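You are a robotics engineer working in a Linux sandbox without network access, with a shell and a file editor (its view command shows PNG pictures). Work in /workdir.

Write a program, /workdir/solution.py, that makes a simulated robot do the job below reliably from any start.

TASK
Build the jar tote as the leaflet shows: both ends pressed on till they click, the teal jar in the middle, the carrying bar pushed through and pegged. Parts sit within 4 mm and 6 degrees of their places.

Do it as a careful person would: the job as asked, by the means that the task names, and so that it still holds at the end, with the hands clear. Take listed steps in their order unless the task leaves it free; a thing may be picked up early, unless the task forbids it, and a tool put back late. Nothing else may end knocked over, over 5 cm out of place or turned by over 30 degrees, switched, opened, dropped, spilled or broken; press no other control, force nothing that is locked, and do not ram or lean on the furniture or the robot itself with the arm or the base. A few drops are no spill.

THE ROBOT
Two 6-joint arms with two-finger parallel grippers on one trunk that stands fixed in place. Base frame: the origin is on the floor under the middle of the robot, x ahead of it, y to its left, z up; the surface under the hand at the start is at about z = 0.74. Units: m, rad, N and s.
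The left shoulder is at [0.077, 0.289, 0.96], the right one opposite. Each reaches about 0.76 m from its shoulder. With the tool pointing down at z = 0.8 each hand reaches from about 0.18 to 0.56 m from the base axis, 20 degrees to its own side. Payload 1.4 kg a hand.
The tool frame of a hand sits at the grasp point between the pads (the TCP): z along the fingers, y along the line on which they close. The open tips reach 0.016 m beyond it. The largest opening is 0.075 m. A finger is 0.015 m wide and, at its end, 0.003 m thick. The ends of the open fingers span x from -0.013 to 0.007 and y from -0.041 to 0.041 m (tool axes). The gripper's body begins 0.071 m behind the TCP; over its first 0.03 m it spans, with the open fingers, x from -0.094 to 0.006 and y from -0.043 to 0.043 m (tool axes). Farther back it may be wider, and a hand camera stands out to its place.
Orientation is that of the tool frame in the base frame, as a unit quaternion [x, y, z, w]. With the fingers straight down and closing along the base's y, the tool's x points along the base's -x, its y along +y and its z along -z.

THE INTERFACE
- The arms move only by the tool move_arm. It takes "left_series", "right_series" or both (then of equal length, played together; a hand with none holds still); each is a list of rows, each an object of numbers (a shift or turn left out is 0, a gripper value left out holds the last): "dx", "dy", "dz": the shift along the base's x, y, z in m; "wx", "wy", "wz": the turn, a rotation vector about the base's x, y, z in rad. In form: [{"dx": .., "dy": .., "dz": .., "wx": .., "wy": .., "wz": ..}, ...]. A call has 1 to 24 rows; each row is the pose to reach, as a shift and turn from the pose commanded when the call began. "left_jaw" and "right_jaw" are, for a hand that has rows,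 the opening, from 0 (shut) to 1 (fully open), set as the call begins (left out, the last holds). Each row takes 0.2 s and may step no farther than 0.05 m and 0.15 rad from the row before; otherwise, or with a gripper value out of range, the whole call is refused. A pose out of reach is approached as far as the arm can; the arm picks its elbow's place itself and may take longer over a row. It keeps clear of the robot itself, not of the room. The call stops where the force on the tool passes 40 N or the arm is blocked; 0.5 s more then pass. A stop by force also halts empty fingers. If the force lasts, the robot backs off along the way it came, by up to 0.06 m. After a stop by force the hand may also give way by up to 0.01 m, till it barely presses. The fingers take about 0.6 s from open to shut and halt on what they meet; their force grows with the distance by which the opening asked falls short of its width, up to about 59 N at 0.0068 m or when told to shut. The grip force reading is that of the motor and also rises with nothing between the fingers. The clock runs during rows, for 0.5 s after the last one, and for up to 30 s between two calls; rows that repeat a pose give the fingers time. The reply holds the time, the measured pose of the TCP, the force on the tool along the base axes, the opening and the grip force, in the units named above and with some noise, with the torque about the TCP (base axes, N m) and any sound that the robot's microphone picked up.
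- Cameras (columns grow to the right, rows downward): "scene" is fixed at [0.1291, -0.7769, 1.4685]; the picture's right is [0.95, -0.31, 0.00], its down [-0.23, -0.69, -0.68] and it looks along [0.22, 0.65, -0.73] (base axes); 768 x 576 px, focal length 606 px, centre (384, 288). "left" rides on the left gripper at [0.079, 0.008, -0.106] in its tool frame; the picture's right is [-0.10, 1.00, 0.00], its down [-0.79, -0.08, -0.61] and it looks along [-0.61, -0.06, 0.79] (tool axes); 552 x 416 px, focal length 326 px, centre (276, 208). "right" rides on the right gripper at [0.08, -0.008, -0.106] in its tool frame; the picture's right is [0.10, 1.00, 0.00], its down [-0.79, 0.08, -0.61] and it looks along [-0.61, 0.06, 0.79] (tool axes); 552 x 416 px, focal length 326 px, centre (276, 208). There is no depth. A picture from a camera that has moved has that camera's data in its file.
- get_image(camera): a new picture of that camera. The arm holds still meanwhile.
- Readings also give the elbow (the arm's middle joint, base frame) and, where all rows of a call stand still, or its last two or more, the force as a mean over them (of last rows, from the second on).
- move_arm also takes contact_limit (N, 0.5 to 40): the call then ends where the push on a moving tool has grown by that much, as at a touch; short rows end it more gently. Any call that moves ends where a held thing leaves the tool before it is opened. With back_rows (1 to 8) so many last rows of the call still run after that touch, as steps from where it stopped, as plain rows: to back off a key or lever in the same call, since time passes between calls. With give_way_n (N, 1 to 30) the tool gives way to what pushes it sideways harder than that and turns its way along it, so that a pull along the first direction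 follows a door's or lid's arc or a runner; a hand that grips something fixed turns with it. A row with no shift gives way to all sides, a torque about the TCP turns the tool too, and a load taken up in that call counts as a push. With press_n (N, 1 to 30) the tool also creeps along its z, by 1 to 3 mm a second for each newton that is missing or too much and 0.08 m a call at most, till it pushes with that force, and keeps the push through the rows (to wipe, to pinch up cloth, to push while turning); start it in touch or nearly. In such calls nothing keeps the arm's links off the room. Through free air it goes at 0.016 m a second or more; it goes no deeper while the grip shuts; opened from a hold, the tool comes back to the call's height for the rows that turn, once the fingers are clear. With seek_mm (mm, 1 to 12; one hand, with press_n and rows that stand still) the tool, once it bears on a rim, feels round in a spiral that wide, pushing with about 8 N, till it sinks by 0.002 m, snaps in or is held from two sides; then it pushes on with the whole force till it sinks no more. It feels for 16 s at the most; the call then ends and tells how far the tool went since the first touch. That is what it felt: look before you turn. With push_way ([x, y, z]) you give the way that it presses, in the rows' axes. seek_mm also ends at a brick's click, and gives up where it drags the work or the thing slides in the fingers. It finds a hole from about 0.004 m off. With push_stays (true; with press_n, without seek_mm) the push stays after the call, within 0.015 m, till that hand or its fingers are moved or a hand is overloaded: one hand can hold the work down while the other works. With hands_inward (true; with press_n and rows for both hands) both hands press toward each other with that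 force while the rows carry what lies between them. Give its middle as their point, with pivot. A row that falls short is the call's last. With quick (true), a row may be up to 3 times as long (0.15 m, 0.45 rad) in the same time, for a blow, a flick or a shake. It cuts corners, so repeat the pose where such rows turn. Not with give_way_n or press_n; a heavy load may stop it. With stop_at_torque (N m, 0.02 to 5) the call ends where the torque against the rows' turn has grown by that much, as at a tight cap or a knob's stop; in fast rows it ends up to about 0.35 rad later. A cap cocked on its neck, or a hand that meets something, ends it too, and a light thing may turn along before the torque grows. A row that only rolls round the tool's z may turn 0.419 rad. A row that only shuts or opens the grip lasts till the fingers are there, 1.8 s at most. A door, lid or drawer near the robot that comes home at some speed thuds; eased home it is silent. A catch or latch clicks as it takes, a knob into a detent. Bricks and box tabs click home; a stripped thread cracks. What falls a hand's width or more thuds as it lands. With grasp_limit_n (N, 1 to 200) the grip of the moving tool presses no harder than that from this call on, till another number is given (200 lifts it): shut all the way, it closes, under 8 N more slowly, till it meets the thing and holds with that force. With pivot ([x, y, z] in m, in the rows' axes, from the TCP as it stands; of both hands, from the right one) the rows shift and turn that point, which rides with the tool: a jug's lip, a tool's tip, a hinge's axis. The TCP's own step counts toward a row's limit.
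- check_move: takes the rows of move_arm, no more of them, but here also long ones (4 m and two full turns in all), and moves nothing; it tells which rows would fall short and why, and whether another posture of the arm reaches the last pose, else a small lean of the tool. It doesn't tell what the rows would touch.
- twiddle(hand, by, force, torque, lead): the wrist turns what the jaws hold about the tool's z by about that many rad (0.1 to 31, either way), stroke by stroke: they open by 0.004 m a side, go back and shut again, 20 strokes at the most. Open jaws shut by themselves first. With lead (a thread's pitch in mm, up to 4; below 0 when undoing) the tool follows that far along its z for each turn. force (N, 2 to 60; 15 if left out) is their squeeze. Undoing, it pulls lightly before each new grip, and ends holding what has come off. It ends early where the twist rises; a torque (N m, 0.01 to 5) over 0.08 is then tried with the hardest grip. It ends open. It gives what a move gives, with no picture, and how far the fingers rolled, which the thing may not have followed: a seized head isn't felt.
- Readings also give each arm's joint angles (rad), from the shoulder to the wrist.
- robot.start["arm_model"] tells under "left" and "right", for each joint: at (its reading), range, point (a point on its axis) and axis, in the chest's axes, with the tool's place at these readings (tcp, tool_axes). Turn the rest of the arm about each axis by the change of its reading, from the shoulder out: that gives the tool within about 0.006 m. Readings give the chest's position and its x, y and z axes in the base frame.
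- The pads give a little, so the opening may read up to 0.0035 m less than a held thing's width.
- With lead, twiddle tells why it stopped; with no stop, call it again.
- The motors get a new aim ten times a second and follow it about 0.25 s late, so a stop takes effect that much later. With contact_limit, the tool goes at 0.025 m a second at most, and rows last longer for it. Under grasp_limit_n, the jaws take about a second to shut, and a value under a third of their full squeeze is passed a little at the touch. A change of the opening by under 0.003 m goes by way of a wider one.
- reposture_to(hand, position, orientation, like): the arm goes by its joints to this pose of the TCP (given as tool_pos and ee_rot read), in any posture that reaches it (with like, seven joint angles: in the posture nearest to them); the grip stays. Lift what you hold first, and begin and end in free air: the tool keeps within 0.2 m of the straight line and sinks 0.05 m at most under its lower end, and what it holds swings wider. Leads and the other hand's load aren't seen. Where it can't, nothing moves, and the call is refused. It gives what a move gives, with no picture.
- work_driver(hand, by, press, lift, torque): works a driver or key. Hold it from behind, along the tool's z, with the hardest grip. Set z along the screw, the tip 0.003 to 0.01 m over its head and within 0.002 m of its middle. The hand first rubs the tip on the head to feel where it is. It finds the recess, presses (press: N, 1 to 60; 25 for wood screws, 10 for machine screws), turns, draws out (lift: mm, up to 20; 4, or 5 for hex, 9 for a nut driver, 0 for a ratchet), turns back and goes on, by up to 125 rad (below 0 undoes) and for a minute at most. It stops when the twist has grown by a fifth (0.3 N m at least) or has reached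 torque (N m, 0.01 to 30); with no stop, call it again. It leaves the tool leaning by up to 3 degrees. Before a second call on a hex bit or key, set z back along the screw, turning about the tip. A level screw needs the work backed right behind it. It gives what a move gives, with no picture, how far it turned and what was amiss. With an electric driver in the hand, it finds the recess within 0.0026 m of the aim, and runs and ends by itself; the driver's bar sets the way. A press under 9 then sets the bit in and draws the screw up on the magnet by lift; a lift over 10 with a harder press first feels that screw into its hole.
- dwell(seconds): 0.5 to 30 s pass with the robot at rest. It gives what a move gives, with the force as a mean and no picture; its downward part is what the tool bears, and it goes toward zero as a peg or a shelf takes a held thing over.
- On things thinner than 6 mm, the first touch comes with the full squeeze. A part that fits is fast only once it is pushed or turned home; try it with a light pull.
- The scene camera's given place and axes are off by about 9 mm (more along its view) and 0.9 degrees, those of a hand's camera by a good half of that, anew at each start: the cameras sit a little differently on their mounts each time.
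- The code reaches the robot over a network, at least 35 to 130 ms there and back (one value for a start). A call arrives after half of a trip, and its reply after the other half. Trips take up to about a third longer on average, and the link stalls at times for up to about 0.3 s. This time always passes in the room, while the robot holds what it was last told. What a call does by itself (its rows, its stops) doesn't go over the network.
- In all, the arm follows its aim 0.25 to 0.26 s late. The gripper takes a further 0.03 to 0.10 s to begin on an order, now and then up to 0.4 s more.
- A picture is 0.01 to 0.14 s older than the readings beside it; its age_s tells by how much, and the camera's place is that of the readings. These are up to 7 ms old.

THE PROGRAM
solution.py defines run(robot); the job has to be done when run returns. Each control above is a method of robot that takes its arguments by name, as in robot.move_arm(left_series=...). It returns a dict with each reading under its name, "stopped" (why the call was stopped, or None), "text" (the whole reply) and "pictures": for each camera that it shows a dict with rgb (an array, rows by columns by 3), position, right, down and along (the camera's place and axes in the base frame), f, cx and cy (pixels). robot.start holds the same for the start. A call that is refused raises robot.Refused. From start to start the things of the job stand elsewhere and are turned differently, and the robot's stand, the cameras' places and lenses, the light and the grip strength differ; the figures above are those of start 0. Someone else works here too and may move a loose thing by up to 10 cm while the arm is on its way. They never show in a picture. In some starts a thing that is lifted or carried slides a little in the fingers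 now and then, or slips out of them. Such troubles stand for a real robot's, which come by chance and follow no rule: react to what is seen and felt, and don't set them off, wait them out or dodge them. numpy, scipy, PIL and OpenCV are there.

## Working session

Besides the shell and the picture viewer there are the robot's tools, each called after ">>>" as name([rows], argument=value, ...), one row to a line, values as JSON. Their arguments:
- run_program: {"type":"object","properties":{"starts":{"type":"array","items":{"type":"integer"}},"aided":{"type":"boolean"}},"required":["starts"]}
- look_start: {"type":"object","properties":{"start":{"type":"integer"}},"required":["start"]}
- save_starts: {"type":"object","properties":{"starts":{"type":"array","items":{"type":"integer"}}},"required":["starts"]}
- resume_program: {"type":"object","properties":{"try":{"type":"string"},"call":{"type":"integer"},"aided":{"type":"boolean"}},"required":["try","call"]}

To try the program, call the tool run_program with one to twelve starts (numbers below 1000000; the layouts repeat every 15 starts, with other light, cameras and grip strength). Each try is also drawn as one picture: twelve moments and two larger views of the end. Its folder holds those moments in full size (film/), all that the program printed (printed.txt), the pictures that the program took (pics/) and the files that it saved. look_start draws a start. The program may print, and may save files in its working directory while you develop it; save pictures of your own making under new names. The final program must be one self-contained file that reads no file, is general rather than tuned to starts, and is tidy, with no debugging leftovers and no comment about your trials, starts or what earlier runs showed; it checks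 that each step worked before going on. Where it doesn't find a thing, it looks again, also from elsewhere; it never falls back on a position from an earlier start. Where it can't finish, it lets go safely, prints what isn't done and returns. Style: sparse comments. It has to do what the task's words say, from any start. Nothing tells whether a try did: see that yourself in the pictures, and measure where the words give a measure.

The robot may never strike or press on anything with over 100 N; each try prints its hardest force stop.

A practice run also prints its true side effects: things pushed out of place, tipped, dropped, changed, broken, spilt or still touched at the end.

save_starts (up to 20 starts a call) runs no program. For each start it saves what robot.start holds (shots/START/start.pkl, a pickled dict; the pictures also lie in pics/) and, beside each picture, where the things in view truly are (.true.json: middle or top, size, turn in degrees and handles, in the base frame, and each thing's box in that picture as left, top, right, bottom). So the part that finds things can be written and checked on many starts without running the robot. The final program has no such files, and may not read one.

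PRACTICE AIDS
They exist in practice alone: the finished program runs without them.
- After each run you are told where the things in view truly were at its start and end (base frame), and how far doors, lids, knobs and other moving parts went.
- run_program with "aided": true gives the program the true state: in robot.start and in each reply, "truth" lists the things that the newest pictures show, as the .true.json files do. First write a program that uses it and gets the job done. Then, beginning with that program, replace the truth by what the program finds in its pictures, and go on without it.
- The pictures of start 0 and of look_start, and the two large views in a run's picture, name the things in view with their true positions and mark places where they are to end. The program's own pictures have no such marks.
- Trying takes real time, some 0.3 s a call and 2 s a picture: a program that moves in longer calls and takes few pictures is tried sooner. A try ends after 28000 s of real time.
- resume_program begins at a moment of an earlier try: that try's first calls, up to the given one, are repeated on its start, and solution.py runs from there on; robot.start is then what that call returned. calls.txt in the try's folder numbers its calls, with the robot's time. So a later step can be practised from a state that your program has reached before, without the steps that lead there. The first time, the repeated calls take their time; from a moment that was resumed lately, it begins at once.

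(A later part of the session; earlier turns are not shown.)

```bash
cd /workdir; cat src/f_world.py
```

```text
# ---------------------------------------------------------------- the room: looking and moving in it

STOCK = {"floor": 1, "stand": 1, "end": 2, "slat": 4, "bar": 1, "block": 1, "teal jar": 1, "jar": 2, "peg": 2}
FAR = 0.04
PLATFORM = Shape().box(-200, 160, -460, 460, 0, 132, BLACK).done(0.1)
POLE = Shape().lathe([(42, 0), (42, 900)], BLACK, -40, 0, 12).done(0.3)
LEAFLET = Shape().loft([[(0, y, 0), (200, y, 275), (300, y, 0)] for y in (-330, 330)], WHITE).done(0.1)
WALL = Shape().box(-500, 1000, 0, 300, 0, 900, WHITE).done(0.3)
CLEAR_SIGHT = unit((-0.32, 0, 1))


def trace(*a):
    pass


def sound(found):
    return found.count >= 10 and found.support > 0.5 and found.support + found.colour > 1.0


def backing(found):
    return (found.support - 0.6) * found.count


def unsure(spread, points, way):
    """The largest standard deviation that a spread of twists gives any of the points; along the way it counts less."""
    levers = (np.eye(3) - 0.7 * np.outer(way, way)) @ np.array([np.c_[np.eye(3), -skew(point)] for point in points])
    return np.sqrt(np.linalg.eigvalsh(levers @ spread @ levers.transpose(0, 2, 1)).max())


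def holes_agree(view, T, blockers):
    """Votes on whether a bar's holes run as the pose T has them; its outline is the same a quarter turn on."""
    votes = 0
    for face, tip in itertools.product((EZ, -EZ, EY, -EY), (-EX, EX)):
        X = carry(T, np.outer(np.r_[108:124:4, 128:137] * MM, tip) + 0.0079 * face)
        pixels = -unit(X[-5]) @ T[:3, :3] @ face * 0.007 * view.f / X[-5, 2]
        if pixels > 3 and view.sees(X, blockers).all():
            shades = view.sample(view.tones, view.project(X))[:, 2]
            holed = abs(shades[4:] - np.median(shades[:4])).max() > 0.6
            votes += 1 if holed == bool(face[2]) else -1
    return votes


class World:
    def __init__(self, robot):
        self.robot, self.belief, self.rng = robot, Belief(), np.random.default_rng(1)
        self.arms = [Arm(robot, hand, self.belief) for hand in HANDS]
        self.scene = Camera("scene", robot.start["pictures"]["scene"])
        self.belief.join(self.scene, doubt((7, 7, 12), 0.8))
        self.things = []
        # Until the table's edges have been seen, the wall and the leaflet count as close by.
        self.wall, self.leaflet = 0.44, (0.6, -0.07)
        self.green = np.zeros(GRID.shape[:2], bool)

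    def other(self, arm):
        return self.arms[arm is self.arms[0]]

    def add(self, kind, place, sigma):
        thing = Thing(kind, SHAPES[kind], place)
        self.belief.join(thing, sigma)
        self.things.append(thing)
        return thing

    def forget(self, thing):
        self.things.remove(thing)
        self.belief.leave(thing)

    def lose(self, thing):
        """A thing is not where it was. One that carries others is kept, but may be anywhere near."""
        if self.riders(thing):
            self.belief.loosen(thing.slot, doubt((40, 40, 0.15), (0.05, 0.05, 12)), keep=0)
            thing.hits = 0
            for each in [thing] + self.riders(thing):
                each.misses = 0
        else:
            self.forget(thing)

    def seat(self, thing, site):
        """A seat holds a part more exactly than pictures show it, except in the ways that it leaves free."""
        usual = doubt(1.5, 1.5)
        share = site.snug ** 2 / (site.snug ** 2 + usual ** 2)
        middle = pose(thing.shape.middle)
        thing.site, thing.place = site, stepped(site.goal @ middle, share * site.offset(thing)) @ inv(middle)
        self.belief.loosen(thing.slot, usual * np.sqrt(share), keep=0)

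    def tow_pegs(self):
        """Pegs go along with the bar that they stand in."""
        for bar, peg in itertools.product(self.all("bar"), self.all("peg")):
            if bar.site and peg.site:
                peg.place[0, 3] = carry(inv(peg.parent.pose()), bar.middle())[0] + peg.site.goal[0, 3]

    def all(self, kind):
        return [thing for thing in self.things if thing.kind == kind]

    def riders(self, thing, apart=()):
        """The parts that sit in a thing, and those that sit in them."""
        direct = [part for part in self.things if part.parent is thing and part not in apart]
        return direct + [rider for part in direct for rider in self.riders(part, apart)]

    def robot_parts(self, camera, eye):
        """The solids and balls of the robot as a camera at the pose eye has them."""
        solids, balls, back = [], [], inv(eye)
        for arm in self.arms:
            own = arm is camera.parent
            tool = inv(camera.place) if own else back @ arm.pose()
            solids += [(fingers(round(arm.opening / MM)), tool, MM), (PALM, tool, 2 * MM)]
            if not own:
                balls.append(arm.balls(arm.joints()[None], arm.opening)[0, :ARM_BALLS + 9])
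        balls = np.concatenate(balls)
        return solids, np.c_[carry(back, balls[:, :3]), balls[:, 3]]

    def stage(self, thing, eye, parts, apart=()):
        """A thing with its riders as a camera at the pose eye has it: its shape, its pose and what may hide it."""
        back, members = inv(eye), [thing] + self.riders(thing, apart)
        whole = Cluster([(each.shape, inv(thing.pose()) @ each.pose()) for each in members]) if members[1:] else thing.shape
        solids = parts[0] + [(other.shape, back @ other.pose(), 0.7 * MM) for other in self.things if other not in members]
        centres = np.array([carry(T, shape.middle) for shape, T, _ in solids + [(whole, back @ thing.pose(), 0)]])
        radii = np.array([shape.radius for shape, _, _ in solids] + [whole.radius + 0.02])
        cones = np.arcsin(np.minimum(radii / norm(centres), 1)) + np.pi * (radii > norm(centres))
        angles = np.arccos(np.clip(unit(centres) @ unit(centres[-1]), -1, 1))
        near = (angles < cones + cones[-1]) & (norm(centres) - radii < norm(centres[-1]) + radii[-1])
        return whole, back @ thing.pose(), ([solid for solid, keep in zip(solids, near) if keep], parts[1])

    def picture(self, camera):
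        picture = self.robot.get_image(camera=camera.name)["pictures"][camera.name]
        if camera.parent is not None:
            camera.parent.note(camera_pose(picture) @ inv(camera.given))
        view, eye = View(picture, camera.table), camera.pose()
        loads = [(arm.held.shape, inv(eye) @ arm.held.pose(), 0) for arm in self.arms if arm.held and arm is not camera.parent]
        view.covered = view.silhouette(*self.robot_parts(camera, eye)) * (1 - view.silhouette(loads, margin=14))
        return view

    def slack(self, thing):
        """How far a thing may have gone unnoticed, along its parent's axes; one column a way."""
        if thing.parent is None:
            ways = doubt((8, 8, 5 * thing.askew), (5 * thing.askew, 5 * thing.askew, 6))
        elif thing.parent in self.arms:
            ways = doubt((5, 0.3, 5), (0.5, 6, 0.5))
        elif thing.kind == "end":
            return np.array([[0.0855, 0, 0, 0, 1, 0]]).T * 3 * DEG
        elif thing.site is not None and thing.site.name == "bar":
            ways = doubt(0.5, 0.2)
        else:
            ways = doubt(3, 3)
        lengthwise = {"slat": 0.015, "bar": 0.025}.get(thing.kind, 0) * (1 if thing.site is None else 0.25)
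        return np.c_[np.diag(ways), np.r_[lengthwise * thing.place[:3, 0], 0, 0, 0]]

    def shifts(self, thing, found):
        """Moves, in its own frame, that a search may overlook: a bar's along its edges, and a swing in the fingers."""
        if thing.kind == "bar" and thing.site and sound(found):
            return [pose(x * MM * EX) for x in sorted(range(-20, 21, 4), key=abs)]
        if thing.parent in self.arms and not sound(found):
            return [inv(thing.place) @ turned(thing.place, a * DEG * EY, PAD) for a in sorted(range(-30, 31, 2), key=abs)]
        return []

    def vagueness(self, thing, camera, point=None):
        """How unsure it is, across the line of sight, where a camera has a point that goes with a thing."""
        X = carry(inv(camera.pose()), thing.middle() if point is None else point)
        across = skew(unit(X)) @ np.c_[np.eye(3), -skew(X)]
        return np.sqrt(np.trace(across @ self.belief.spread(thing, camera) @ across.T))

    def sight(self, view, camera, thing, focus):
        """Looks for one thing where it is expected. None if it is out of sight, else whether it is there."""
        eye = camera.pose()
        shape, expected, blockers = self.stage(thing, eye, self.robot_parts(camera, eye), focus)
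        spread = self.belief.spread(thing, camera)
        if self.vagueness(thing, camera) > 0.008:
            if STOCK[thing.kind] > 1 and self.vagueness(self.all("floor")[0], camera, thing.middle()) > 0.008:
                return None
            found = max((view.find(shape, expected, spread, blockers, self.rng) for _ in range(3)),
                        key=lambda found: found.support * (found.count > 20))
            share = found.count / view.whole(shape, found.pose)
            if found.support < 0.7 or (share < 0.4 and not (thing in focus and found.support > 0.85 and found.count > 50)):
                return None if share < 0.6 else False
        else:
            found = view.find(shape, expected, spread, blockers, self.rng)
        if found.count < 14:
            return None
        plain = found.count > min(100, 0.3 * view.whole(shape, found.pose))
        if plain and (thing in focus or found.support < 0.7):
            own = thing.parent is not None and thing.parent is camera.parent
            least = 0.8 if thing.parent in self.arms and not own else 0.68
            for scale in (1,) if sound(found) else (1, 1, 2, 3) if own else (1, 1, 1):
                slack = scale * adjoint(inv(eye)) @ thing.sway() @ self.slack(thing)
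                wide = view.find(shape, expected, spread + slack @ slack.T, blockers, self.rng)
                gain = backing(wide._replace(count=min(wide.count, found.count))) - backing(found)
                if sound(wide) and wide.support > least and gain > max(7, 0.06 * found.count) and wide.count > 0.6 * found.count:
                    trace('   wide', thing.kind, '%.2f %d -> %.2f %d' % (found.support, found.count, wide.support, wide.count), gap(found.pose, wide.pose))
                    self.belief.loosen(thing.slot, scale * self.slack(thing))
                    found = wide
                    break
        if plain and self.shifts(thing, found):
            found = self.sweep(view, camera, thing, found if sound(found) else Sighting(expected), spread, blockers) or found
        thing.score = found[3:]
        if not sound(found):
            return False if plain else None
        self.belief.loosen(thing.slot, self.slack(thing)[:, :6] / 120)
        self.accept(thing, camera, found)
        thing.clearest = max(thing.clearest, found.support)
        if thing.kind == "bar" and thing.site is None:
            thing.holes = np.clip(thing.holes + holes_agree(view, found.pose, blockers), -4, 4)
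        return True

    def sweep(self, view, camera, thing, found, spread, blockers):
        """Tries a thing at each of its shifts, and puts it at one that fits clearly better."""
        moves, lost = self.shifts(thing, found), not sound(found)
        slack = adjoint(inv(camera.pose())) @ thing.sway() @ self.slack(thing) * (1 if lost else 0.5)
        fits = [view.align(thing.shape, start, start, spread + slack @ slack.T, blockers, lost) for start in found.pose @ moves]
        best, move = max(zip(fits, moves), key=lambda pair: backing(pair[0]))
        if sound(best) and best.support > 0.75 and backing(best) > 5 + max(backing(found), 0 if lost else backing(fits[0])):
            trace('   swept', thing.kind, '%.2f %d -> %.2f %d' % (found.support, found.count, best.support, best.count), unscrew(move))
            thing.place = thing.place @ move
            self.belief.loosen(thing.slot, self.slack(thing))
            return best
        return None

    def accept(self, thing, camera, found):
        """Learns from a sighting, allowing for the shape itself being a little unsure."""
        frame = adjoint(found.pose @ pose(thing.shape.middle))
        sigma = 0.12 * MM * np.r_[np.ones(3), np.ones(3) / thing.shape.radius]
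        share = np.linalg.inv(np.eye(6) + found.information @ (frame * sigma ** 2) @ frame.T)
        self.belief.learn(thing, camera, found.pose, share @ found.information, share @ found.pull)

    def check(self, view, camera, things, focus=()):
        """Corrects the belief by a picture, the things that show most first; returns those that it confirms."""
        eye, seen, sizes = camera.pose(), [], {}
        parts = self.robot_parts(camera, eye)
        for thing in things:
            riding = thing.parent in self.things and thing not in focus
            if not riding and view.frames(carry(inv(eye) @ thing.pose(), thing.shape.probes)).sum() + len(self.riders(thing)) > 0:
                sizes[thing] = len(view.outline(*self.stage(thing, eye, parts, focus), 8).points)
        queue = sorted(filter(sizes.get, sizes), key=sizes.get, reverse=True)
        vague = {thing for thing in queue if self.vagueness(thing, camera) > 0.008}
        while queue:
            self.tow_pegs()
            thing = queue.pop(0)
            there = self.sight(view, camera, thing, focus)
            if there:
                thing.hits, thing.misses = thing.hits + 1, 0
                seen.append(thing)
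            elif thing in vague and queue:
                # It gets a second turn once the others have told how the camera stands.
                vague.remove(thing)
                queue.append(thing)
            elif there is not None:
                thing.misses += 1
        return seen

    def look(self, camera, *focus):
        near = [thing for thing in self.things if any(
            norm(thing.middle() - other.middle()) < 0.1 + thing.shape.radius for other in focus)]
        return self.check(self.picture(camera), camera, near, focus)

    def see_fingers(self, arm, view):
        """The fingers in their own camera's picture tell how it sits on the hand."""
        shape = fingers(round(arm.opening / MM))
        spread = self.belief.spread(arm, arm.camera)
        found = view.find(shape, inv(arm.camera.place), spread, ([], np.zeros((0, 4))), self.rng)
        if found.support > 0.6:
            self.belief.learn(arm, arm.camera, found.pose, found.information / 2, found.pull / 2)

    def aimed(self, arm, eyes, targets, rolls):
        """Tool poses that put a hand's camera at the eyes, with the targets clear of the fingers."""
        sight = unit(targets - eyes)
        side = unit(np.cross(EZ, sight))
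        side = side * np.cos(rolls)[:, None] + np.cross(sight, side) * np.sin(rolls)[:, None]
        T = np.tile(np.eye(4), (len(eyes), 1, 1))
        T[:, :3, :3] = np.dstack([np.cross(side, sight), side, sight]) @ np.array([np.cross(EY, CLEAR_SIGHT), EY, CLEAR_SIGHT])
        T[:, :3, 3] = eyes - T[:, :3, :3] @ arm.camera.place[:3, 3]
        return T

    def bare(self, points):
        """Whether points lie over the part of the table that has been seen to be free of strange things."""
        columns, rows = np.moveaxis(np.round((points - GRID[0, 0]) / 0.01).astype(int)[..., :2], -1, 0)
        inner = cv2.erode(cv2.dilate(self.green.astype(np.uint8), np.ones((3, 3))), np.ones((7, 7)), borderValue=0)
        return inner[np.clip(rows, 0, len(inner) - 1), np.clip(columns, 0, inner.shape[1] - 1)] > 0

    def intruding(self, balls):
        """How far balls dip toward the rest of the table, where anything may lie."""
        strange = ~self.bare(balls[..., :3]) & (balls[..., 0] > 0.27)
        return (np.maximum(TABLE + 0.07 - balls[..., 2] + balls[..., 3], 0) * strange).max(-1)

    def spare(self, points, radius, skip, moved=None):
        """The distance from each ball to the things and the furniture."""
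        solids = [(thing.shape, (moved or {}).get(thing, thing.pose())) for thing in self.things if thing not in skip]
        solids += [(PLATFORM, pose(TABLE * EZ)), (POLE, pose(TABLE * EZ)), (WALL, pose((0, self.wall, TABLE))),
                   (LEAFLET, pose((*self.leaflet, TABLE)))]
        room = np.full(len(points), FAR)
        for shape, T in solids:
            near = np.nonzero(points[:, 2] - radius < carry(T, shape.corners)[:, 2].max() + FAR)[0]
            local = carry(inv(T), points[near])
            box = norm(np.maximum(np.maximum(shape.low - local, local - shape.high), 0))
            close = box - radius[near] < room[near]
            if close.any():
                near, box = near[close], box[close]
                apart = shape.apart(local[close])
                room[near] = np.minimum(room[near], np.where(box > 0, np.maximum(apart, box), apart) - radius[near])
        return room

    def clearance(self, arm, q, opening, skip=(), load=None, lofty=False, moved=None):
        """The least distance from an arm and its load to all else, for each row of joint angles."""
        balls = arm.balls(q, opening)
        balls[:, :ARM_BALLS, 3] += 0.008
        hand, upper = balls[:, ARM_BALLS:ARM_BALLS + 28, None], balls[:, None, :4]
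        limits = [2 * (norm(hand[..., :3] - upper[..., :3]) - hand[..., 3] - upper[..., 3] - 0.004).min((1, 2))]
        limits += [norm((q - posture) * LEVERS) - 0.02 for posture in arm.shunned]
        if load is not None:
            tools = arm.tool(q) @ load.place
            probes = load.shape.probes @ tools[:, :3, :3].transpose(0, 2, 1) + tools[:, None, :3, 3]
            limits.append((norm(probes[:, :, None] - balls[:, None, :12, :3]) - balls[:, None, :12, 3]).min((1, 2)) + 0.01)
            balls = np.concatenate([balls, np.dstack([probes, np.zeros(probes.shape[:2])])], 1)
        points, radius = balls[..., :3].reshape(-1, 3), balls[..., 3].ravel()
        height = points[:, 2] - radius - TABLE
        room = np.minimum(0.28 * height if lofty else height + 0.003, self.spare(points, radius, [arm.held, *skip], moved))
        other = self.other(arm)
        theirs = other.balls((moved or {}).get(other, other.joints())[None], other.opening)[0]
        for group in np.split(theirs, [6, 12, ARM_BALLS + 5]):
            centre = group[:, :3].mean(0)
            near = np.nonzero(norm(points - centre) - radius < (norm(group[:, :3] - centre) + group[:, 3]).max() + FAR)[0]
            apart = (cdist(points[near], group[:, :3]) - group[:, 3]).min(1)
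            room[near] = np.minimum(room[near], apart - radius[near] - 0.012)
        return np.min([room.reshape(len(q), -1).min(1)] + limits, 0)

    def stations(self, arm, ends):
        """Joint angles to travel by: raised and drawn-back copies of the ends, and poses all over the table."""
        base, poses = arm.chain.points[0], []
        for T in arm.tool(ends):
            inward = unit((base - T[:3, 3]) * (1, 1, 0))
            poses += [shifted(T, up * EZ + back * inward) for up in (0.03, 0.055, 0.08, 0.13, 0.2) for back in (0, 0.04, 0.1)]
            poses += [shifted(T, -back * T[:3, 2]) for back in (0.04, 0.1)]
            poses += [stepped(T, self.rng.normal(size=6) * doubt(40, 12) + np.r_[0.07 * EZ, 0, 0, 0]) for _ in range(12)]
        for _ in range(90):
            turn, out, high, lean, spin = self.rng.uniform((-1.3, 0.2, 0.93, 0, -2), (1.3, 0.45, 1.15, 1.1, 2))
            R = rot(EZ * turn) @ rot(-EY * lean) @ rot(EZ * spin) @ arm.chain.home[:3, :3]
            poses.append(pose((base[0] + out * np.cos(turn), base[1] + out * np.sin(turn), high), R))
        for T in arm.tool(np.linspace(*ends, 42)[1:-1]):
            poses.append(shifted(T, self.rng.uniform((-0.1, -0.1, 0), (0.06, 0.1, 0.12))))
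        q = arm.solve(np.array(poses))
        q = np.r_[q, ends[0] + np.array([[1, 0, 0, 0, 0, 0], [0, 0, 0, 0, 0, 1], [1, 0, 0, 0, 0, 1]]) * (ends[1] - ends[0])]
        return q[arm.room(q) > 0.04]

    def exposure(self, arm, q):
        """The cost of holding a load high up, or near the table's edge, at each row of joint angles."""
        if arm.held is None:
            return np.zeros(len(q))
        places = arm.tool(q) @ arm.held.place
        points = arm.held.shape.probes @ places[:, :3, :3].transpose(0, 2, 1) + places[:, None, :3, 3]
        return 3 * np.maximum(points[..., 2].min(1) - TABLE - 0.1, 0) + 2 * np.maximum(0.33 - points[..., 0].mean(1), 0)

    def route(self, arm, goal, opening):
        """Joint angles to pass on the way to the goal; the margin asked for grows away from both ends."""
        ends = np.array([arm.joints(), goal])

        def spare(q):
            return self.clearance(arm, q, opening, load=arm.held, lofty=True)

        def clear(q, margin):
            allowed = (least + 5 * margin * cdist(q * LEVERS, ends * LEVERS)).min(1)
            return spare(q) >= np.minimum(margin, allowed)

        def snag(a, b, margin):
            q = np.linspace(a, b, int(norm((b - a) * LEVERS) / 0.012) + 3)[1:-1]
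            for some in np.split(q[np.argsort(np.arange(len(q)) % 4, kind="stable")], [(len(q) + 3) // 4]):
                tight = some[~clear(some, margin)] if len(some) else some
                if len(tight):
                    return tight[len(tight) // 2]
            return None

        least = np.minimum(spare(ends), 0.02) - 0.0025
        if snag(*ends, 0.025) is None:
            return ends
        for margin, care in ((0.025, 1), (0.025, 0.3), (0.016, 0.3), (0.016, 0), (0.009, 0), (0.009, 0)):
            nodes = self.stations(arm, ends)
            nodes = np.r_[ends, nodes[clear(nodes, margin)]]
            lengths, known = cdist(nodes * LEVERS, nodes * LEVERS), set()
            cost = lengths + 0.06 + care * np.maximum.outer(*2 * [self.exposure(arm, nodes)]) * (0.5 + 3 * lengths)
            for _ in range(150):
                before = dijkstra(cost, indices=1, return_predecessors=True)[1]
                if before[0] < 0:
                    break
                way = [0]
                while way[-1] != 1:
                    way.append(before[way[-1]])
                for a, b in zip(way, way[1:]):
                    tight = None if (a, b) in known else snag(nodes[a], nodes[b], margin)
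                    if tight is not None:
                        # Other legs that pass close by are likely to be blocked as well.
                        far = norm((nodes - tight) * LEVERS)
                        foot = (far[:, None] ** 2 - far ** 2 + lengths ** 2) / (2 * lengths + 1e-9)
                        past = far[:, None] ** 2 - foot ** 2 + (foot - np.clip(foot, 0, lengths)) ** 2
                        cost += 0.15 * np.exp(-past / 0.035 ** 2) * (cost > 0)
                        cost[a, b] = cost[b, a] = 0
                        break
                    known.add((a, b))
                else:
                    return nodes[way]
        return None

    def go(self, arm, goal, jaw=None):
        """Takes an arm through free air to the joint angles; the other one makes way if it must."""
        if arm.room(goal) < 0:
            raise Trouble(f"out of the {arm.hand} arm's reach")
        opening = arm.opening if jaw is None else jaw
        way = self.route(arm, goal, opening)
        if way is None and abs(self.other(arm).joints() - self.other(arm).rest).max() > 0.1:
            self.park(self.other(arm))
            way = self.route(arm, goal, opening)
        if way is None:
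            raise Trouble(f"no way for the {arm.hand} arm")
        arm.follow(way, jaw)

    def park(self, arm):
        if abs(arm.joints() - arm.rest).max() > 0.1 and not (arm.held and arm.held.site):
            way = self.route(arm, arm.rest, arm.opening)
            if way is None:
                raise Trouble(f"the {arm.hand} arm is hemmed in")
            arm.follow(way)

    def telling(self, camera, eye, thing, apart):
        """The information on a thing's twist about the base origin that a picture from eye would give."""
        parts, lens = self.robot_parts(camera, eye), camera.lens
        shape, T, blockers = self.stage(thing, eye, parts, apart)
        outline = lens.outline(shape, T, blockers)
        if outline.rim.sum() < 20:
            return np.zeros((6, 6))
        # A dark rim does not show against dark things behind it.
        dark = [(other.shape, inv(eye) @ other.pose(), 0) for other in self.all("floor") + self.all("bar") if other is not thing]
        shows = (outline.paint != DARK) | ~outline.rim
        beyond = 3 * (carry(T, outline.points) + np.pad(outline.normal, ((0, 0), (0, 1))) * MM)
        shows[~shows] = lens.sees(beyond[~shows], (parts[0] + dark, parts[1]))
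        back = adjoint(inv(eye))
        return back.T @ lens.evidence(outline, T, shows)[0] @ back * shows.mean()

    def watch(self, watcher, thing, base, points, way, sweep, nearest=0.1, spoilt=()):
        """Takes a free hand's camera to where it best tells how a thing lies to a base.

        It stays clear of the other arm's sweep, and of the sides where views were spoilt, as by glare.
        """
        arm, rng, count = self.other(watcher), self.rng, 3000
        turn, rise, far, roll = rng.uniform((-np.pi, 0.1, 0.11, -2.5), (np.pi, 1.2, 0.33, 2.5), (count, 4)).T
        targets = rng.dirichlet(np.ones(len(points)), count) @ points
        eyes = targets + far[:, None] * np.c_[np.cos(turn) * np.cos(rise), np.sin(turn) * np.cos(rise), np.sin(rise)]
        q = watcher.solve(self.aimed(watcher, eyes, targets + rng.normal(size=(count, 3)) * 0.12 * far[:, None], roll))
        alike = unit(eyes - targets) @ unit(np.reshape(spoilt, (-1, 3)) - points.mean(0)).T > np.cos(25 * DEG)
        q = q[(watcher.room(q) > 0.08) & (cdist(eyes, points).min(1) > nearest) & ~alike.any(1)][:400]
        for joints in sweep:
            if len(q):
                q = q[self.clearance(watcher, q, watcher.opening, lofty=True, moved={arm: joints}) > 0.018]
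        H = self.belief.sway(thing) - self.belief.sway(base)
        around = adjoint(pose(points.mean(0)))
        spread = H @ self.belief.P @ H.T + (around * doubt(0.6, 0.2) ** 2) @ around.T
        loose = np.linalg.inv((around * doubt(3, 0.5) ** 2) @ around.T)
        scores = []
        for T in watcher.tool(q[:50]):
            held, fixed = (self.telling(watcher.camera, T @ watcher.camera.place, each, [thing]) for each in (thing, base))
            between = held @ np.linalg.solve(held + fixed + loose, fixed + loose)
            scores.append(unsure(np.linalg.solve(np.eye(6) + spread @ between, spread), points, way))
        trace('watch', len(q), np.sort(scores)[:4] / MM)
        for best in np.argsort(scores)[:3]:
            route = self.route(watcher, q[best], watcher.opening)
            if route is not None:
                watcher.follow(route)
                return watcher.camera
        return None

    def examine(self, watcher, thing, *others):
        """Looks at a thing, and at others that show, from where it is best seen."""
        floor, = self.all("floor")
        points = carry(thing.pose(), thing.shape.probes[:2])
        self.watch(watcher, thing, floor, points, 0 * EZ, [self.other(watcher).joints()], 0.17)
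        return thing in self.look(watcher.camera, thing, floor, *others)
```

```bash
cd /workdir; cat src/i_skill.py src/j_job.py
```

```text
# ---------------------------------------------------------------- taking and fitting

class Fitter:
    def __init__(self, world):
        self.world = world

    def glide(self, arm, goal, pace=0.012, **options):
        arm.drive(arm.straight(arm.pose(), goal, pace), **options)

    def settle(self, arm, goal, within=0.001):
        for _ in range(3):
            if norm(gap(arm.pose(), goal)[:3]) > within:
                self.glide(arm, goal)

    def confirm(self, arm, thing):
        """Whether a hand's camera shows a thing where it is believed to be; None if it is hidden."""
        before, misses = carry(inv(arm.pose()), thing.middle()), thing.misses
        seen = thing in self.world.look(arm.camera, thing)
        trace('confirm', (carry(inv(arm.pose()), thing.middle()) - before) / MM)
        if thing.misses > misses:
            thing.misses += 2
            return False
        return norm(carry(inv(arm.pose()), thing.middle()) - before) < 0.01 if seen else None

    def clasp(self, arm, thing, grasp):
        world = self.world

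        def tool(back=0.0, above=0.0):
            return shifted(thing.pose() @ grasp.take @ pose(-back * EZ), above * EZ)

        if world.other(arm).held is not thing:
            world.park(world.other(arm))
        world.go(arm, arm.solve(tool(BACK, ABOVE)), jaw=grasp.opening)
        hover, looks = arm.pose(), [self.confirm(arm, thing)]
        if False not in looks:
            self.glide(arm, tool(BACK))
            looks.append(self.confirm(arm, thing))
        if False in looks or not any(looks):
            self.glide(arm, hover)
            thing.misses += 2 * (looks == [None, None])
            raise Trouble(f"the {thing.kind} is not where it was")
        self.glide(arm, tool(), 0.006)
        self.settle(arm, tool(), 0.0015)
        trace('at grasp', gap(tool(), arm.pose()))
        arm.grip(0)
        trace('width', arm.opening)
        if abs(arm.opening + 0.001 - grasp.width) > 0.004:
            arm.grip(grasp.opening)
            self.glide(arm, tool(BACK))
            self.glide(arm, hover)
            raise Trouble(f"the fingers missed the {thing.kind}")

    def pick(self, arm, thing, grasp):
        lift = 0.045 if thing.parent is None else 0.07
        self.clasp(arm, thing, grasp)
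        self.seize(arm, thing, grasp)
        if thing.site is None:
            self.glide(arm, shifted(arm.pose(), lift * EZ), 0.008, free=False)
        self.world.look(arm.camera, thing)

    def seize(self, arm, thing, grasp):
        """The fingers have shut on a thing, which centres and squares it between them."""
        belief = self.world.belief
        belief.attach(thing, arm)
        arm.held = thing
        expected = inv(grasp.hold)
        if grasp.tip:
            thing.place = expected
        frame = np.linalg.solve(thing.sway(), adjoint(arm.pose() @ pose(PAD)))
        belief.loosen(thing.slot, frame * doubt((0.5, 3, 4 if grasp.tip else 0.5), (4, 0.7, 4)))
        there = adjoint(pose(-PAD))
        information = there.T @ np.diag(np.array([0, 1, 0, 1, 0, 1]) / doubt(0.25, 0.5) ** 2) @ there
        belief.learn(thing, arm, expected, information)

    def release(self, arm, base):
        """Lets go, opening as wide as there is room for, and takes the hand clear."""
        world, thing = self.world, arm.held
        path = arm.straight(arm.pose(), shifted(arm.pose(), ABOVE * way_out(arm.pose())), 0.006)
        room = world.clearance(arm, path, arm.opening + 0.016, [thing]).min()
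        arm.grip(arm.opening + np.clip(2 * room + 0.012, 0.007, 0.016))
        arm.held = None
        world.belief.attach(thing, base)
        world.belief.loosen(thing.slot, doubt(1, 1))
        self.glide(arm, shifted(arm.pose(), ABOVE * way_out(arm.pose())), 0.006)

    def regrasp(self, arm, sites):
        """Lays the thing in a hand down, or passes it to the other, so that it can then go to one of the sites."""
        world, thing, hold = self.world, arm.held, inv(arm.held.place)
        cost, *meeting = passing(world, arm, thing, hold, arm.opening, *onward(world, world.other(arm), thing, sites))
        for tilt in (0, 0.2, 0.4, 0.8):
            places, costs = stopovers(world, thing, sites, tilt)
            costs = costs[:, None] + laying(world, arm, thing, hold, arm.opening, places)
            trace('regrasp', tilt, cost, costs.min(initial=np.inf), len(places))
            if sites and cost < costs.min(initial=np.inf):
                return self.hand_over(arm, *meeting)
            if np.isfinite(costs).any():
                best, turn = np.unravel_index(costs.argmin(), costs.shape)
                return self.set_down(arm, places[best] @ ALIKE[thing.kind][turn])
        raise Trouble(f"no free spot for the {thing.kind}")

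    def hand_over(self, giver, q, grasp, turn):
        world, thing, taker = self.world, giver.held, self.world.other(giver)
        world.park(taker)
        world.go(giver, q)
        world.look(giver.camera, thing)
        thing.place = thing.place @ turn
        self.clasp(taker, thing, grasp)
        giver.grip(giver.opening + 0.016)
        giver.held = None
        self.seize(taker, thing, grasp)
        self.glide(giver, giver.pose() @ pose(-(BACK + ABOVE) * EZ), 0.008)
        world.park(giver)
        world.look(taker.camera, thing)

    def set_down(self, arm, place):
        world, thing = self.world, arm.held
        world.park(world.other(arm))
        world.go(arm, arm.solve(shifted(place, ABOVE * EZ) @ inv(thing.place)))
        world.look(arm.camera, thing)
        self.glide(arm, place @ inv(thing.place), 0.006, free=False)
        self.release(arm, None)
        world.belief.loosen(thing.slot, world.slack(thing) / 3)
        world.look(arm.camera, thing)


class Insertion:
    """Takes the thing in a hand to its site and into it."""

    def __init__(self, fitter, arm, site):
        self.fitter, self.world, self.arm, self.site, self.thing = fitter, fitter.world, arm, site, arm.held
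        if self.thing.site is None:
            turn = inv(ALIKE[site.kind][placing(self.world, arm, site).argmin()])
        else:
            turn = straightening(site.kind, inv(site.pose()) @ self.thing.pose())
        self.thing.place = self.thing.place @ turn
        self.planned, self.watcher, self.spoilt = inv(self.thing.place), None, []
        self.seen, self.blind = set(), True
        self.floor, = self.world.all("floor")
        self.gates = self.world.all("end") if site.kind == "bar" else []

    def tool(self, step):
        """Where the tool must be for the thing to be at a step of its way in."""
        spin = yaw_of((self.planned @ self.thing.place)[:3, 0]) if self.thing.kind in ROUND else 0
        return self.site.pose() @ step @ flat(0, 0, 0, spin) @ inv(self.thing.place)

    def aside(self):
        return norm(np.cross(self.site.miss(self.thing, self.site.ready), self.site.way)).max()

    def lag(self, step):
        return (self.site.miss(self.thing, step) @ self.site.way).max()

    def doubt(self):
        base = self.site.base
        keys = carry(inv(base.pose()) @ self.thing.pose(), self.site.keys)
        return unsure(self.world.belief.spread(self.thing, base), keys, self.site.place[:3, :3] @ self.site.way)

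    def rocked(self):
        """How far, at its hole, an end leans at the most."""
        return max((0.146 * abs(end.place[0, 2]) for end in self.gates), default=0)

    def tell(self, word, step):
        trace('  ', word, (self.site.miss(self.thing, step) / MM).round(1).tolist(), 'tilt', (rotvec((inv(self.site.pose() @ step) @ self.thing.pose())[:3, :3]) / DEG).round(1),
              'sd %.2f' % (self.doubt() / MM), [round(e.place[0, 2] * 146, 1) for e in self.gates] or '', 'F', np.round(self.arm.reply[self.arm.hand + '_force'], 1))

    def look(self, camera=None):
        """Where the watching hand misses the thing, the holding one looks too, and takes over if it sees the site."""
        camera, marks = camera or self.watcher or self.arm.camera, {self.site.base, *self.gates}
        seen = self.world.look(camera, self.thing, *marks)
        if camera is self.watcher and self.thing not in seen:
            self.spoilt = self.spoilt[-2:] + [camera.pose()[:3, 3]]
        if self.thing.misses and self.arm.held and camera is self.watcher:
            own = self.world.look(self.arm.camera, self.thing, *marks)
            self.watcher = camera if marks.isdisjoint(own) else None
            seen += own
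        self.seen.update(seen)
        self.blind = marks.isdisjoint(seen)

    def run(self):
        arm, site = self.arm, self.site
        if self.thing.site is None:
            self.world.go(arm, arm.solve(self.tool(site.hover)))
        self.look(arm.camera)
        self.tell('hover', site.hover)
        if self.thing.misses or site.base.misses:
            self.post_watcher(0)
        self.check()
        trail = arm.trail.copy()
        try:
            self.fit()
        except Trouble:
            # What the arm has learnt while it touched something does not hold in free air.
            arm.trail = trail
            self.back_off()
            raise
        self.let_go()

    def fit(self):
        arm, site, glide = self.arm, self.site, self.fitter.glide
        glide(arm, self.tool(site.backed(0.009)))
        for attempt in range(6):
            self.look()
            self.post_watcher(attempt)
            self.tell('high', site.backed(0.009))
            self.line_up()
            if self.goes_in():
                return
            glide(arm, self.tool(site.backed(0.009)), 0.004, free=False)
            self.unsettle()
            self.look(arm.camera)
        raise Trouble(f"the {site.name} does not go in")

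    def back_off(self):
        arm, site = self.arm, self.site
        self.unsettle()
        if self.thing.site is None and arm.opening > 0.004:
            back = site.pose()[:3, :3] @ site.way * np.clip(-self.lag(site.hover), 0.012, 0.06)
            self.fitter.glide(arm, shifted(arm.pose(), back), 0.004, free=False)

    def check(self):
        for thing in (self.thing, self.site.base, self.floor):
            if thing.misses > 1:
                raise Trouble(f"the {thing.kind} is not where it was")
        if self.site.kind == "peg" and abs((inv(self.floor.pose()) @ self.site.pose())[0, 3]) < 0.1275:
            raise Trouble("the bar's hole lies under the end")

    def sighted(self):
        return self.thing in self.seen and not self.blind

    def post_watcher(self, failures):
        """While it is unsure how the thing lies to its site, the other hand looks from new sides."""
        world, site = self.world, self.site
        afresh = failures % 2 or (site.kind == "peg" and not self.watcher)
        for views in range(3):
            unseen = self.thing.misses or site.base.misses or not self.sighted()
            if unseen or self.doubt() > 0.85 * site.play * (1 + views / 5) or (afresh and not views):
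                home = self.tool(site.stages[-1][-1])
                sweep = self.arm.solve(np.array([self.tool(site.hover), home, shifted(home, ABOVE * way_out(home))]))
                keys, way = carry(site.pose() @ site.ready, site.keys), site.pose()[:3, :3] @ site.way
                camera = world.watch(world.other(self.arm), self.thing, site.base, keys, way, sweep, spoilt=self.spoilt)
                self.watcher = camera or self.watcher
                self.look()
                self.tell('view', site.backed(0.009))
        self.check()
        if not self.sighted():
            raise Trouble(f"the {site.name} cannot be seen going in")

    def line_up(self):
        arm, site = self.arm, self.site
        for stroke in range(6):
            if stroke:
                self.fitter.glide(arm, self.tool(site.backed(0.005)), 0.004)
            self.fitter.glide(arm, self.tool(site.ready), 0.003)
            self.tell('near', site.ready)
            if self.lag(site.ready) > 0.007:
                raise Trouble(f"something is in the {site.name}'s way")
            if self.aside() < site.play * (1 + stroke / 4):
                self.look()
                self.tell('seen', site.ready)
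                if self.aside() < site.play * (1 + stroke / 4):
                    return

    def enter(self):
        """Feeds the thing in, stage by stage; False if it is held up on the way."""
        arm, site, last = self.arm, self.site, self.site.ready
        arm.heard = ""
        for number, stage in enumerate(site.stages):
            steps = [last] + [shifted(step, site.draw() * (number > 0)) for step in stage]
            path = [arm.straight(self.tool(a), self.tool(b), max(0.002, norm(gap(a, b)[:3]) / 10))
                    for a, b in zip(steps, steps[1:])]
            arm.drive(np.concatenate(path), free=False)
            last = steps[-1]
            self.tell('in', last)
            if site.kind == "end":
                return self.press()
            self.unsettle(gap(steps[0], last)[:3])
            if site.kind == "peg":
                site.base.place, last = site.base.place @ pose(last[0, 3] * EX), shifted(last, -last[0, 3] * EX)
            self.look()
            self.tell('seen', last)
            lost = site.base.misses or self.thing.misses or (self.gates and self.blind)
            if (np.inf if lost else self.lag(last)) > site.lags[number] or self.rocked() > 0.0045:
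                return False
        return True

    def goes_in(self):
        try:
            return self.enter()
        except Trouble:
            if self.arm.opening < 0.004:
                raise
            return False

    def press(self):
        goal = self.tool(np.eye(4))
        point, last = carry(goal, PAD), 0
        for force in (4, 8, 12, 16):
            pushes = np.outer(np.linspace(last, force, 4)[1:], np.r_[-EZ, np.cross(point, -EZ)])
            self.arm.drive(np.repeat(self.arm.solve(goal)[None], 3, 0), pushes, free=False)
            self.tell('press %d' % force, np.eye(4))
            last = force
            if "snap" in self.arm.heard:
                return True
        return False

    def unsettle(self, stroke=np.zeros(3)):
        """A touch may have shifted the floor, mostly along the stroke, and the bar that lies loose in it."""
        along = self.site.pose()[:3, :3] @ stroke * (1, 1, 0)
        along = np.r_[unit(along) * min(0.4 * norm(along), 0.004), 0, 0, 0]
        self.world.belief.loosen(self.floor.slot, np.c_[np.diag(doubt((1, 1, 0), (0, 0, 0.4))), along])
        for end in self.gates:
            self.world.belief.loosen(end.slot, self.world.slack(end) / 4)
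        if self.site.base is not self.floor:
            self.world.belief.loosen(self.site.base.slot, doubt((1.5, 0.4, 0.2), (0.5, 0.05, 0.1)))

    def let_go(self):
        """Leaves the part in its seat, and sees that it stays there."""
        world, arm, thing = self.world, self.arm, self.thing
        self.fitter.glide(arm, arm.pose(), free=False)
        self.fitter.release(arm, self.floor)
        world.seat(thing, self.site)
        self.unsettle()
        self.seen.clear()
        for camera in filter(None, (arm.camera, self.watcher)):
            self.look(camera)
        for watcher in (arm, world.other(arm)):
            if thing.misses:
                world.seat(thing, self.site)
            if thing.misses or thing not in self.seen or not (thing.kind == "bar" or self.site.holds(thing, 2.5 * MM)):
                self.seen.add(world.examine(watcher, thing, *self.gates) and thing)
        for bar in world.all("bar") if self.site.name in ("bar", "peg") else ():
            world.belief.loosen(bar.slot, world.slack(bar) / 2)
            world.examine(arm, bar, thing, *world.all("end"))
            trace('bar at', bar.place[:3, 3] / MM, bar.misses)
        trace('left', self.site.offset(thing), thing.misses, thing in self.seen)
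        if thing.misses > 1:
            world.forget(thing)
            raise Trouble(f"the {thing.kind} did not stay in its place")
        if thing.kind != "bar" and not self.site.holds(thing):
            thing.site = None
            raise Trouble(f"the {thing.kind} does not sit well")
# ---------------------------------------------------------------- the job

class Job:
    def __init__(self, robot):
        self.world = World(robot)
        self.scout, self.fitter = Scout(self.world), Fitter(self.world)
        self.setbacks = self.tries_held = self.known = 0
        self.nearest, self.prepared = self.world.arms[1], False

    def steps(self):
        """The leaflet's steps from where the bar has got to; of the sites in one step any may come first."""
        world = self.world
        floor, = world.all("floor")
        left = np.sign(floor.place[1, 0])
        steps = [[end_site(floor, side)] for side in (-left, left)]
        steps += [[slat_site(floor, side, level) for side in (-1, 1)] for level in (0, 1)]
        steps += [[jar_site(floor, side)] for side in (left, 0, -left)]
        bar, = [bar for bar in world.all("bar") if bar.site] or [None]
        pegs = [peg for peg in world.all("peg") if peg.site]
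        if bar is None:
            return steps + [[bar_site(floor, turn, 0) for turn in (0, np.pi)]]
        if bar.site.name != "bar":
            return steps + [[bar_site(floor, yaw_of(bar.site.place[:3, 0]), 1)]]
        if bar.parent is not floor or not bar.site.holds(bar):
            return steps + [[bar_site(floor, np.pi * any(peg.place[0, 3] > 0 for peg in pegs), 2)]]
        return steps + [[peg_site(bar, side)] for side in (left, -left)]

    def open_steps(self):
        goals = np.array([part.site.goal[:3, 3] for part in self.world.things if part.site and part.kind != "bar"] + [EZ])
        steps = [[site for site in step if norm(goals - site.goal[:3, 3]).min() > MM] for step in self.steps()]
        return [step for step in steps if step]

    def ease(self):
        """After setbacks the fingers may come nearer to other things."""
        return np.clip(self.setbacks - 1, 0, 5) * MM

    def options(self, site, things):
        """The cheapest way for each hand to bring each of the things to a site; setbacks vary the choice."""
        world, grasps, found = self.world, GRASPS[site.kind], []
        own = np.array([grasp.cost for grasp in grasps]) + world.rng.uniform(0, self.setbacks, len(grasps))
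        for arm in world.arms:
            put = leaving(world, arm, site, np.array([grasp.hold for grasp in grasps]),
                          np.array([grasp.width for grasp in grasps]), [thing for thing in things if thing.parent])
            for thing in things:
                if thing.site:
                    thing.place = thing.place @ straightening(site.kind, inv(site.pose()) @ thing.pose())
                costs = own[:, None] + taking(world, arm, thing, thing.pose(), grasps, ease=self.ease())
                costs += put if thing.site else put.min(1, keepdims=True)
                best, turn = np.unravel_index(costs.argmin(), costs.shape)
                found.append((costs.min(), arm, thing, grasps[best], ALIKE[site.kind][turn]))
        return found

    def detours(self, sites, thing):
        """Ways to take a thing so that it can be laid down in a better place, or passed to the other hand."""
        world, grasps, found = self.world, GRASPS[thing.kind], []
        places, rests = stopovers(world, thing, sites)
        places, rests = places[np.argsort(rests)[:25]], np.sort(rests)[:25]
        for arm in world.arms:
            costs = taking(world, arm, thing, thing.pose(), grasps, ease=self.ease()) + [[grasp.cost / 2] for grasp in grasps]
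            costs += world.rng.uniform(0, 0.5 + self.setbacks, (len(grasps), 1))
            others, own = onward(world, world.other(arm), thing, sites)
            able = np.argsort(costs.min(1))[:min(np.isfinite(costs.min(1)).sum(), 40)]
            meetings = [costs[i].min() + (own[:, None] + crowding(thing, grasps[i].hold, grasps[i].width, others)).min()
                        for i in able]
            for i, rank in zip(able, np.argsort(np.argsort(meetings))):
                hold, width = grasps[i].hold, grasps[i].width
                cost = (rests[:, None] + laying(world, arm, thing, hold, width, places)).min(initial=30)
                if rank < 4:
                    cost = min(cost, passing(world, arm, thing, hold, width, others, own)[0])
                found.append((costs[i].min() + cost + 3, arm, thing, grasps[i], ALIKE[thing.kind][costs[i].argmin()]))
        return found

    def astray(self, thing):
        """Whether a part lies askew, or in the tote."""
        level = abs(thing.pose()[2, :3]).max() > 0.998 and lowest(thing.shape, thing.pose()) < TABLE + 0.01
        return self.scout.in_tote(thing) or not level

    def fetch(self, sites):
        """Takes a part for one of the sites in hand, first of all one that is astray."""
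        kind = sites[0].kind
        things = [thing for thing in self.world.all(kind) if thing.site is None or kind == "bar"]
        if not things:
            self.scout.search(self.world.arms[1], 3)
            raise Trouble(f"no {kind} was in sight")
        things = list(filter(self.astray, things)) or things
        plans = [plan for site in sites for plan in self.options(site, things)]
        if min(plan[0] for plan in plans) > 9 and not things[0].site:
            plans += [plan for thing in things for plan in self.detours(sites, thing)]
        cost, arm, thing, grasp, turn = min(plans, key=lambda plan: plan[0])
        trace('plan', sites[0].name, cost, arm.hand, carry(grasp.hold, PAD) / MM, grasp.hold[:3, 2], 'tip', grasp.tip)
        if np.isinf(cost):
            self.scout.verify(things[self.setbacks % len(things)])
            raise Trouble(f"no hand can take the {kind}")
        thing.place = thing.place @ turn
        self.tries_held = 0
        self.fitter.pick(arm, thing, grasp)
        trace('hold', gap(inv(grasp.hold), thing.place))

    def fill(self, sites):
        arm, = [arm for arm in self.world.arms if arm.held] or [None]
        if arm is None:
            return self.fetch(sites)
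        loose = arm.held.site is None
        self.tries_held += 1
        if loose and (self.tries_held > 4 or arm.held.kind != sites[0].kind):
            return self.fitter.regrasp(arm, [])
        costs = [placing(self.world, arm, site).min() for site in sites]
        if loose and (self.tries_held > 3 or np.isinf(min(costs))):
            return self.fitter.regrasp(arm, sites)
        Insertion(self.fitter, arm, sites[np.argmin(costs)]).run()
        self.setbacks = 0

    def take_stock(self):
        """Looks for what has left a hand or its place."""
        world = self.world
        lost = [thing for thing in world.things if thing.parent is None and thing.misses > 1]
        lost = lost or [thing for thing in world.things if thing.parent in world.things and thing.misses > 3]
        for arm in world.arms:
            if arm.held and arm.opening < 0.004:
                thing, arm.held = arm.held, None
                world.belief.attach(thing, thing.site and thing.site.base)
                world.belief.loosen(thing.slot, world.slack(thing))
                lost += [] if thing.site else [thing]
        for thing in lost:
            trace('lost', thing.kind, thing.middle())
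            self.nearest = world.arms[int(thing.middle()[1] < 0)]
            world.lose(thing)
        if lost or len(world.things) < self.known or not world.all("floor"):
            self.known = len(world.things) + len(lost)
            self.scout.search(self.nearest, 3)
        self.known = len(world.things)
        for bar in world.all("bar"):
            trace('holes', bar.holes, bar.pose()[2, :3])
            if bar.holes < 0 and bar.site is None:
                bar.place, bar.holes = bar.place @ pose(R=rot(EX * np.pi / 2)), -bar.holes
        if not world.all("floor"):
            raise Trouble("the floor is not in sight")

    def inspect(self):
        """Looks the finished tote over from both sides."""
        world = self.world
        for arm in world.arms:
            world.park(world.other(arm))
            world.examine(arm, *world.all("bar"), *world.all("end"), *world.all("peg"))
        trace('final', *[part.site.offset(part) for part in world.things if part.site])

    def advance(self):
        """Does the next thing that is to be done; True once nothing is left."""
        if not self.prepared:
            self.prepare()
        self.take_stock()
        steps = self.open_steps()
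        if steps:
            self.fill(steps[0])
            return False
        self.inspect()
        return not self.open_steps()

    def prepare(self):
        for arm in self.world.arms:
            self.world.see_fingers(arm, View(self.world.robot.start["pictures"][arm.hand], arm.camera.table))
        self.scout.survey()
        self.scout.verify_new()
        if self.scout.lacking():
            self.scout.search(self.world.arms[1], 2)
            self.scout.bounds()
        self.prepared = True

    def work(self):
        """Goes on till the tote is built or setbacks pile up, and then takes both hands clear."""
        for _ in range(90):
            try:
                if self.advance():
                    break
            except Exception as trouble:
                print(f"Setback: {trouble}.")
                self.setbacks += 1
                if self.setbacks > 8:
                    break
        for arm in 2 * self.world.arms:
            try:
                self.withdraw(arm)
            except Exception as trouble:
                print(f"Setback: {trouble}.")

    def withdraw(self, arm):
        if arm.held and arm.held.site:
            insertion = Insertion(self.fitter, arm, arm.held.site)
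            self.fitter.glide(arm, insertion.tool(np.eye(4)), 0.005, free=False)
            insertion.let_go()
        elif arm.held:
            self.fitter.regrasp(arm, [])
        self.world.park(arm)

    def undone(self):
        if not self.world.all("floor"):
            return ["floor"]
        names = [site.name for step in self.open_steps() for site in step[:2 if step[0].kind == "slat" else 1]]
        names += ["peg"] * 2 * any("bar" in name for name in names)
        return names + [part.site.name for part in self.world.things
                        if part.site and part.kind != "bar" and not part.site.holds(part, 4 * MM)]
```

```bash
cd /workdir; grep -n "" runs/043_start263/live.txt | awk 'length<260' | sed -n '1,400p' | grep -n -E "363|364|365|Setback|trouble|Trouble" | head -40; wc -l runs/043_start263/live.txt; ls runs/043_start263 | head -30
```

```text
196:196:[189 t365 c49] look right flo+*0.92/0.4/454 sla+*0.93/0.5/135
197:197:[189 t365 c49]    hover [[-1.1, -0.7, -1.9], [-1.2, -0.9, -2.9]] tilt [ 0.1 -0.3  0.1] sd 0.60  F [ 4.7  2.3 -0.6]
243:243:[234 t461 c61] look right flo+*0.79/0.5/364 jar+*0.93/0.9/165
363:363:[355 t704 c94]    seen [[-0.2, 0.8, -0.2]] tilt [-0.3 -0.1 -0. ] sd 0.66 [np.float64(-0.1), np.float64(-0.1)] F [-0.4  0.  -0.5]
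364:364:[356 t707 c94]    in [[1.0, -0.6, 1.4]] tilt [ 0.2 -0.3  0.1] sd 0.74 [np.float64(-0.1), np.float64(-0.1)] F [ 3.2 -1.8 -0.2]
365:365:[357 t707 c94] look left flo+*0.84/0.3/641 bar+*0.67/0.7/24 end+*1.00/0.8/149 end?*
376:376:[363 t722 c96] TROUBLE the right arm was stopped: stopped in row 9 (left hand): the held thing left the tool; the commanded pose is now the measured one
377:377:[363 t722 c96] == checkpoint 22
378:378:[363 t722 c96] holes 4 [-0.02  0.02  1.  ]
379:379:[364 t727 c97]    >>  {'the left wrist leant on something, up to 8 N': ''} 
380:380:[365 t730 c97]    >> stopped in row 8 (right hand): the arm was blocked; the commanded pose is now the measured one thud, thud 
381:381:[365 t730 c97] TROUBLE the right arm was stopped: stopped in row 8 (right hand): the arm was blocked; the commanded pose is now the measured one
382:382:[365 t730 c97] == checkpoint 23
383:383:[365 t730 c97] holes 4 [-0.56 -0.04  0.83]
632 runs/043_start263/live.txt
calls.txt
ck116.pkl
ck127.pkl
ck147.pkl
ck157.pkl
ck176.pkl
ck187.pkl
ck204.pkl
ck212.pkl
ck230.pkl
ck246.pkl
ck254.pkl
ck267.pkl
ck27.pkl
ck287.pkl
ck301.pkl
ck311.pkl
ck327.pkl
ck337.pkl
ck363.pkl
ck365.pkl
ck38.pkl
ck381.pkl
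ck382.pkl
ck393.pkl
ck537.pkl
ck539.pkl
ck540.pkl
ck541.pkl
ck542.pkl
```

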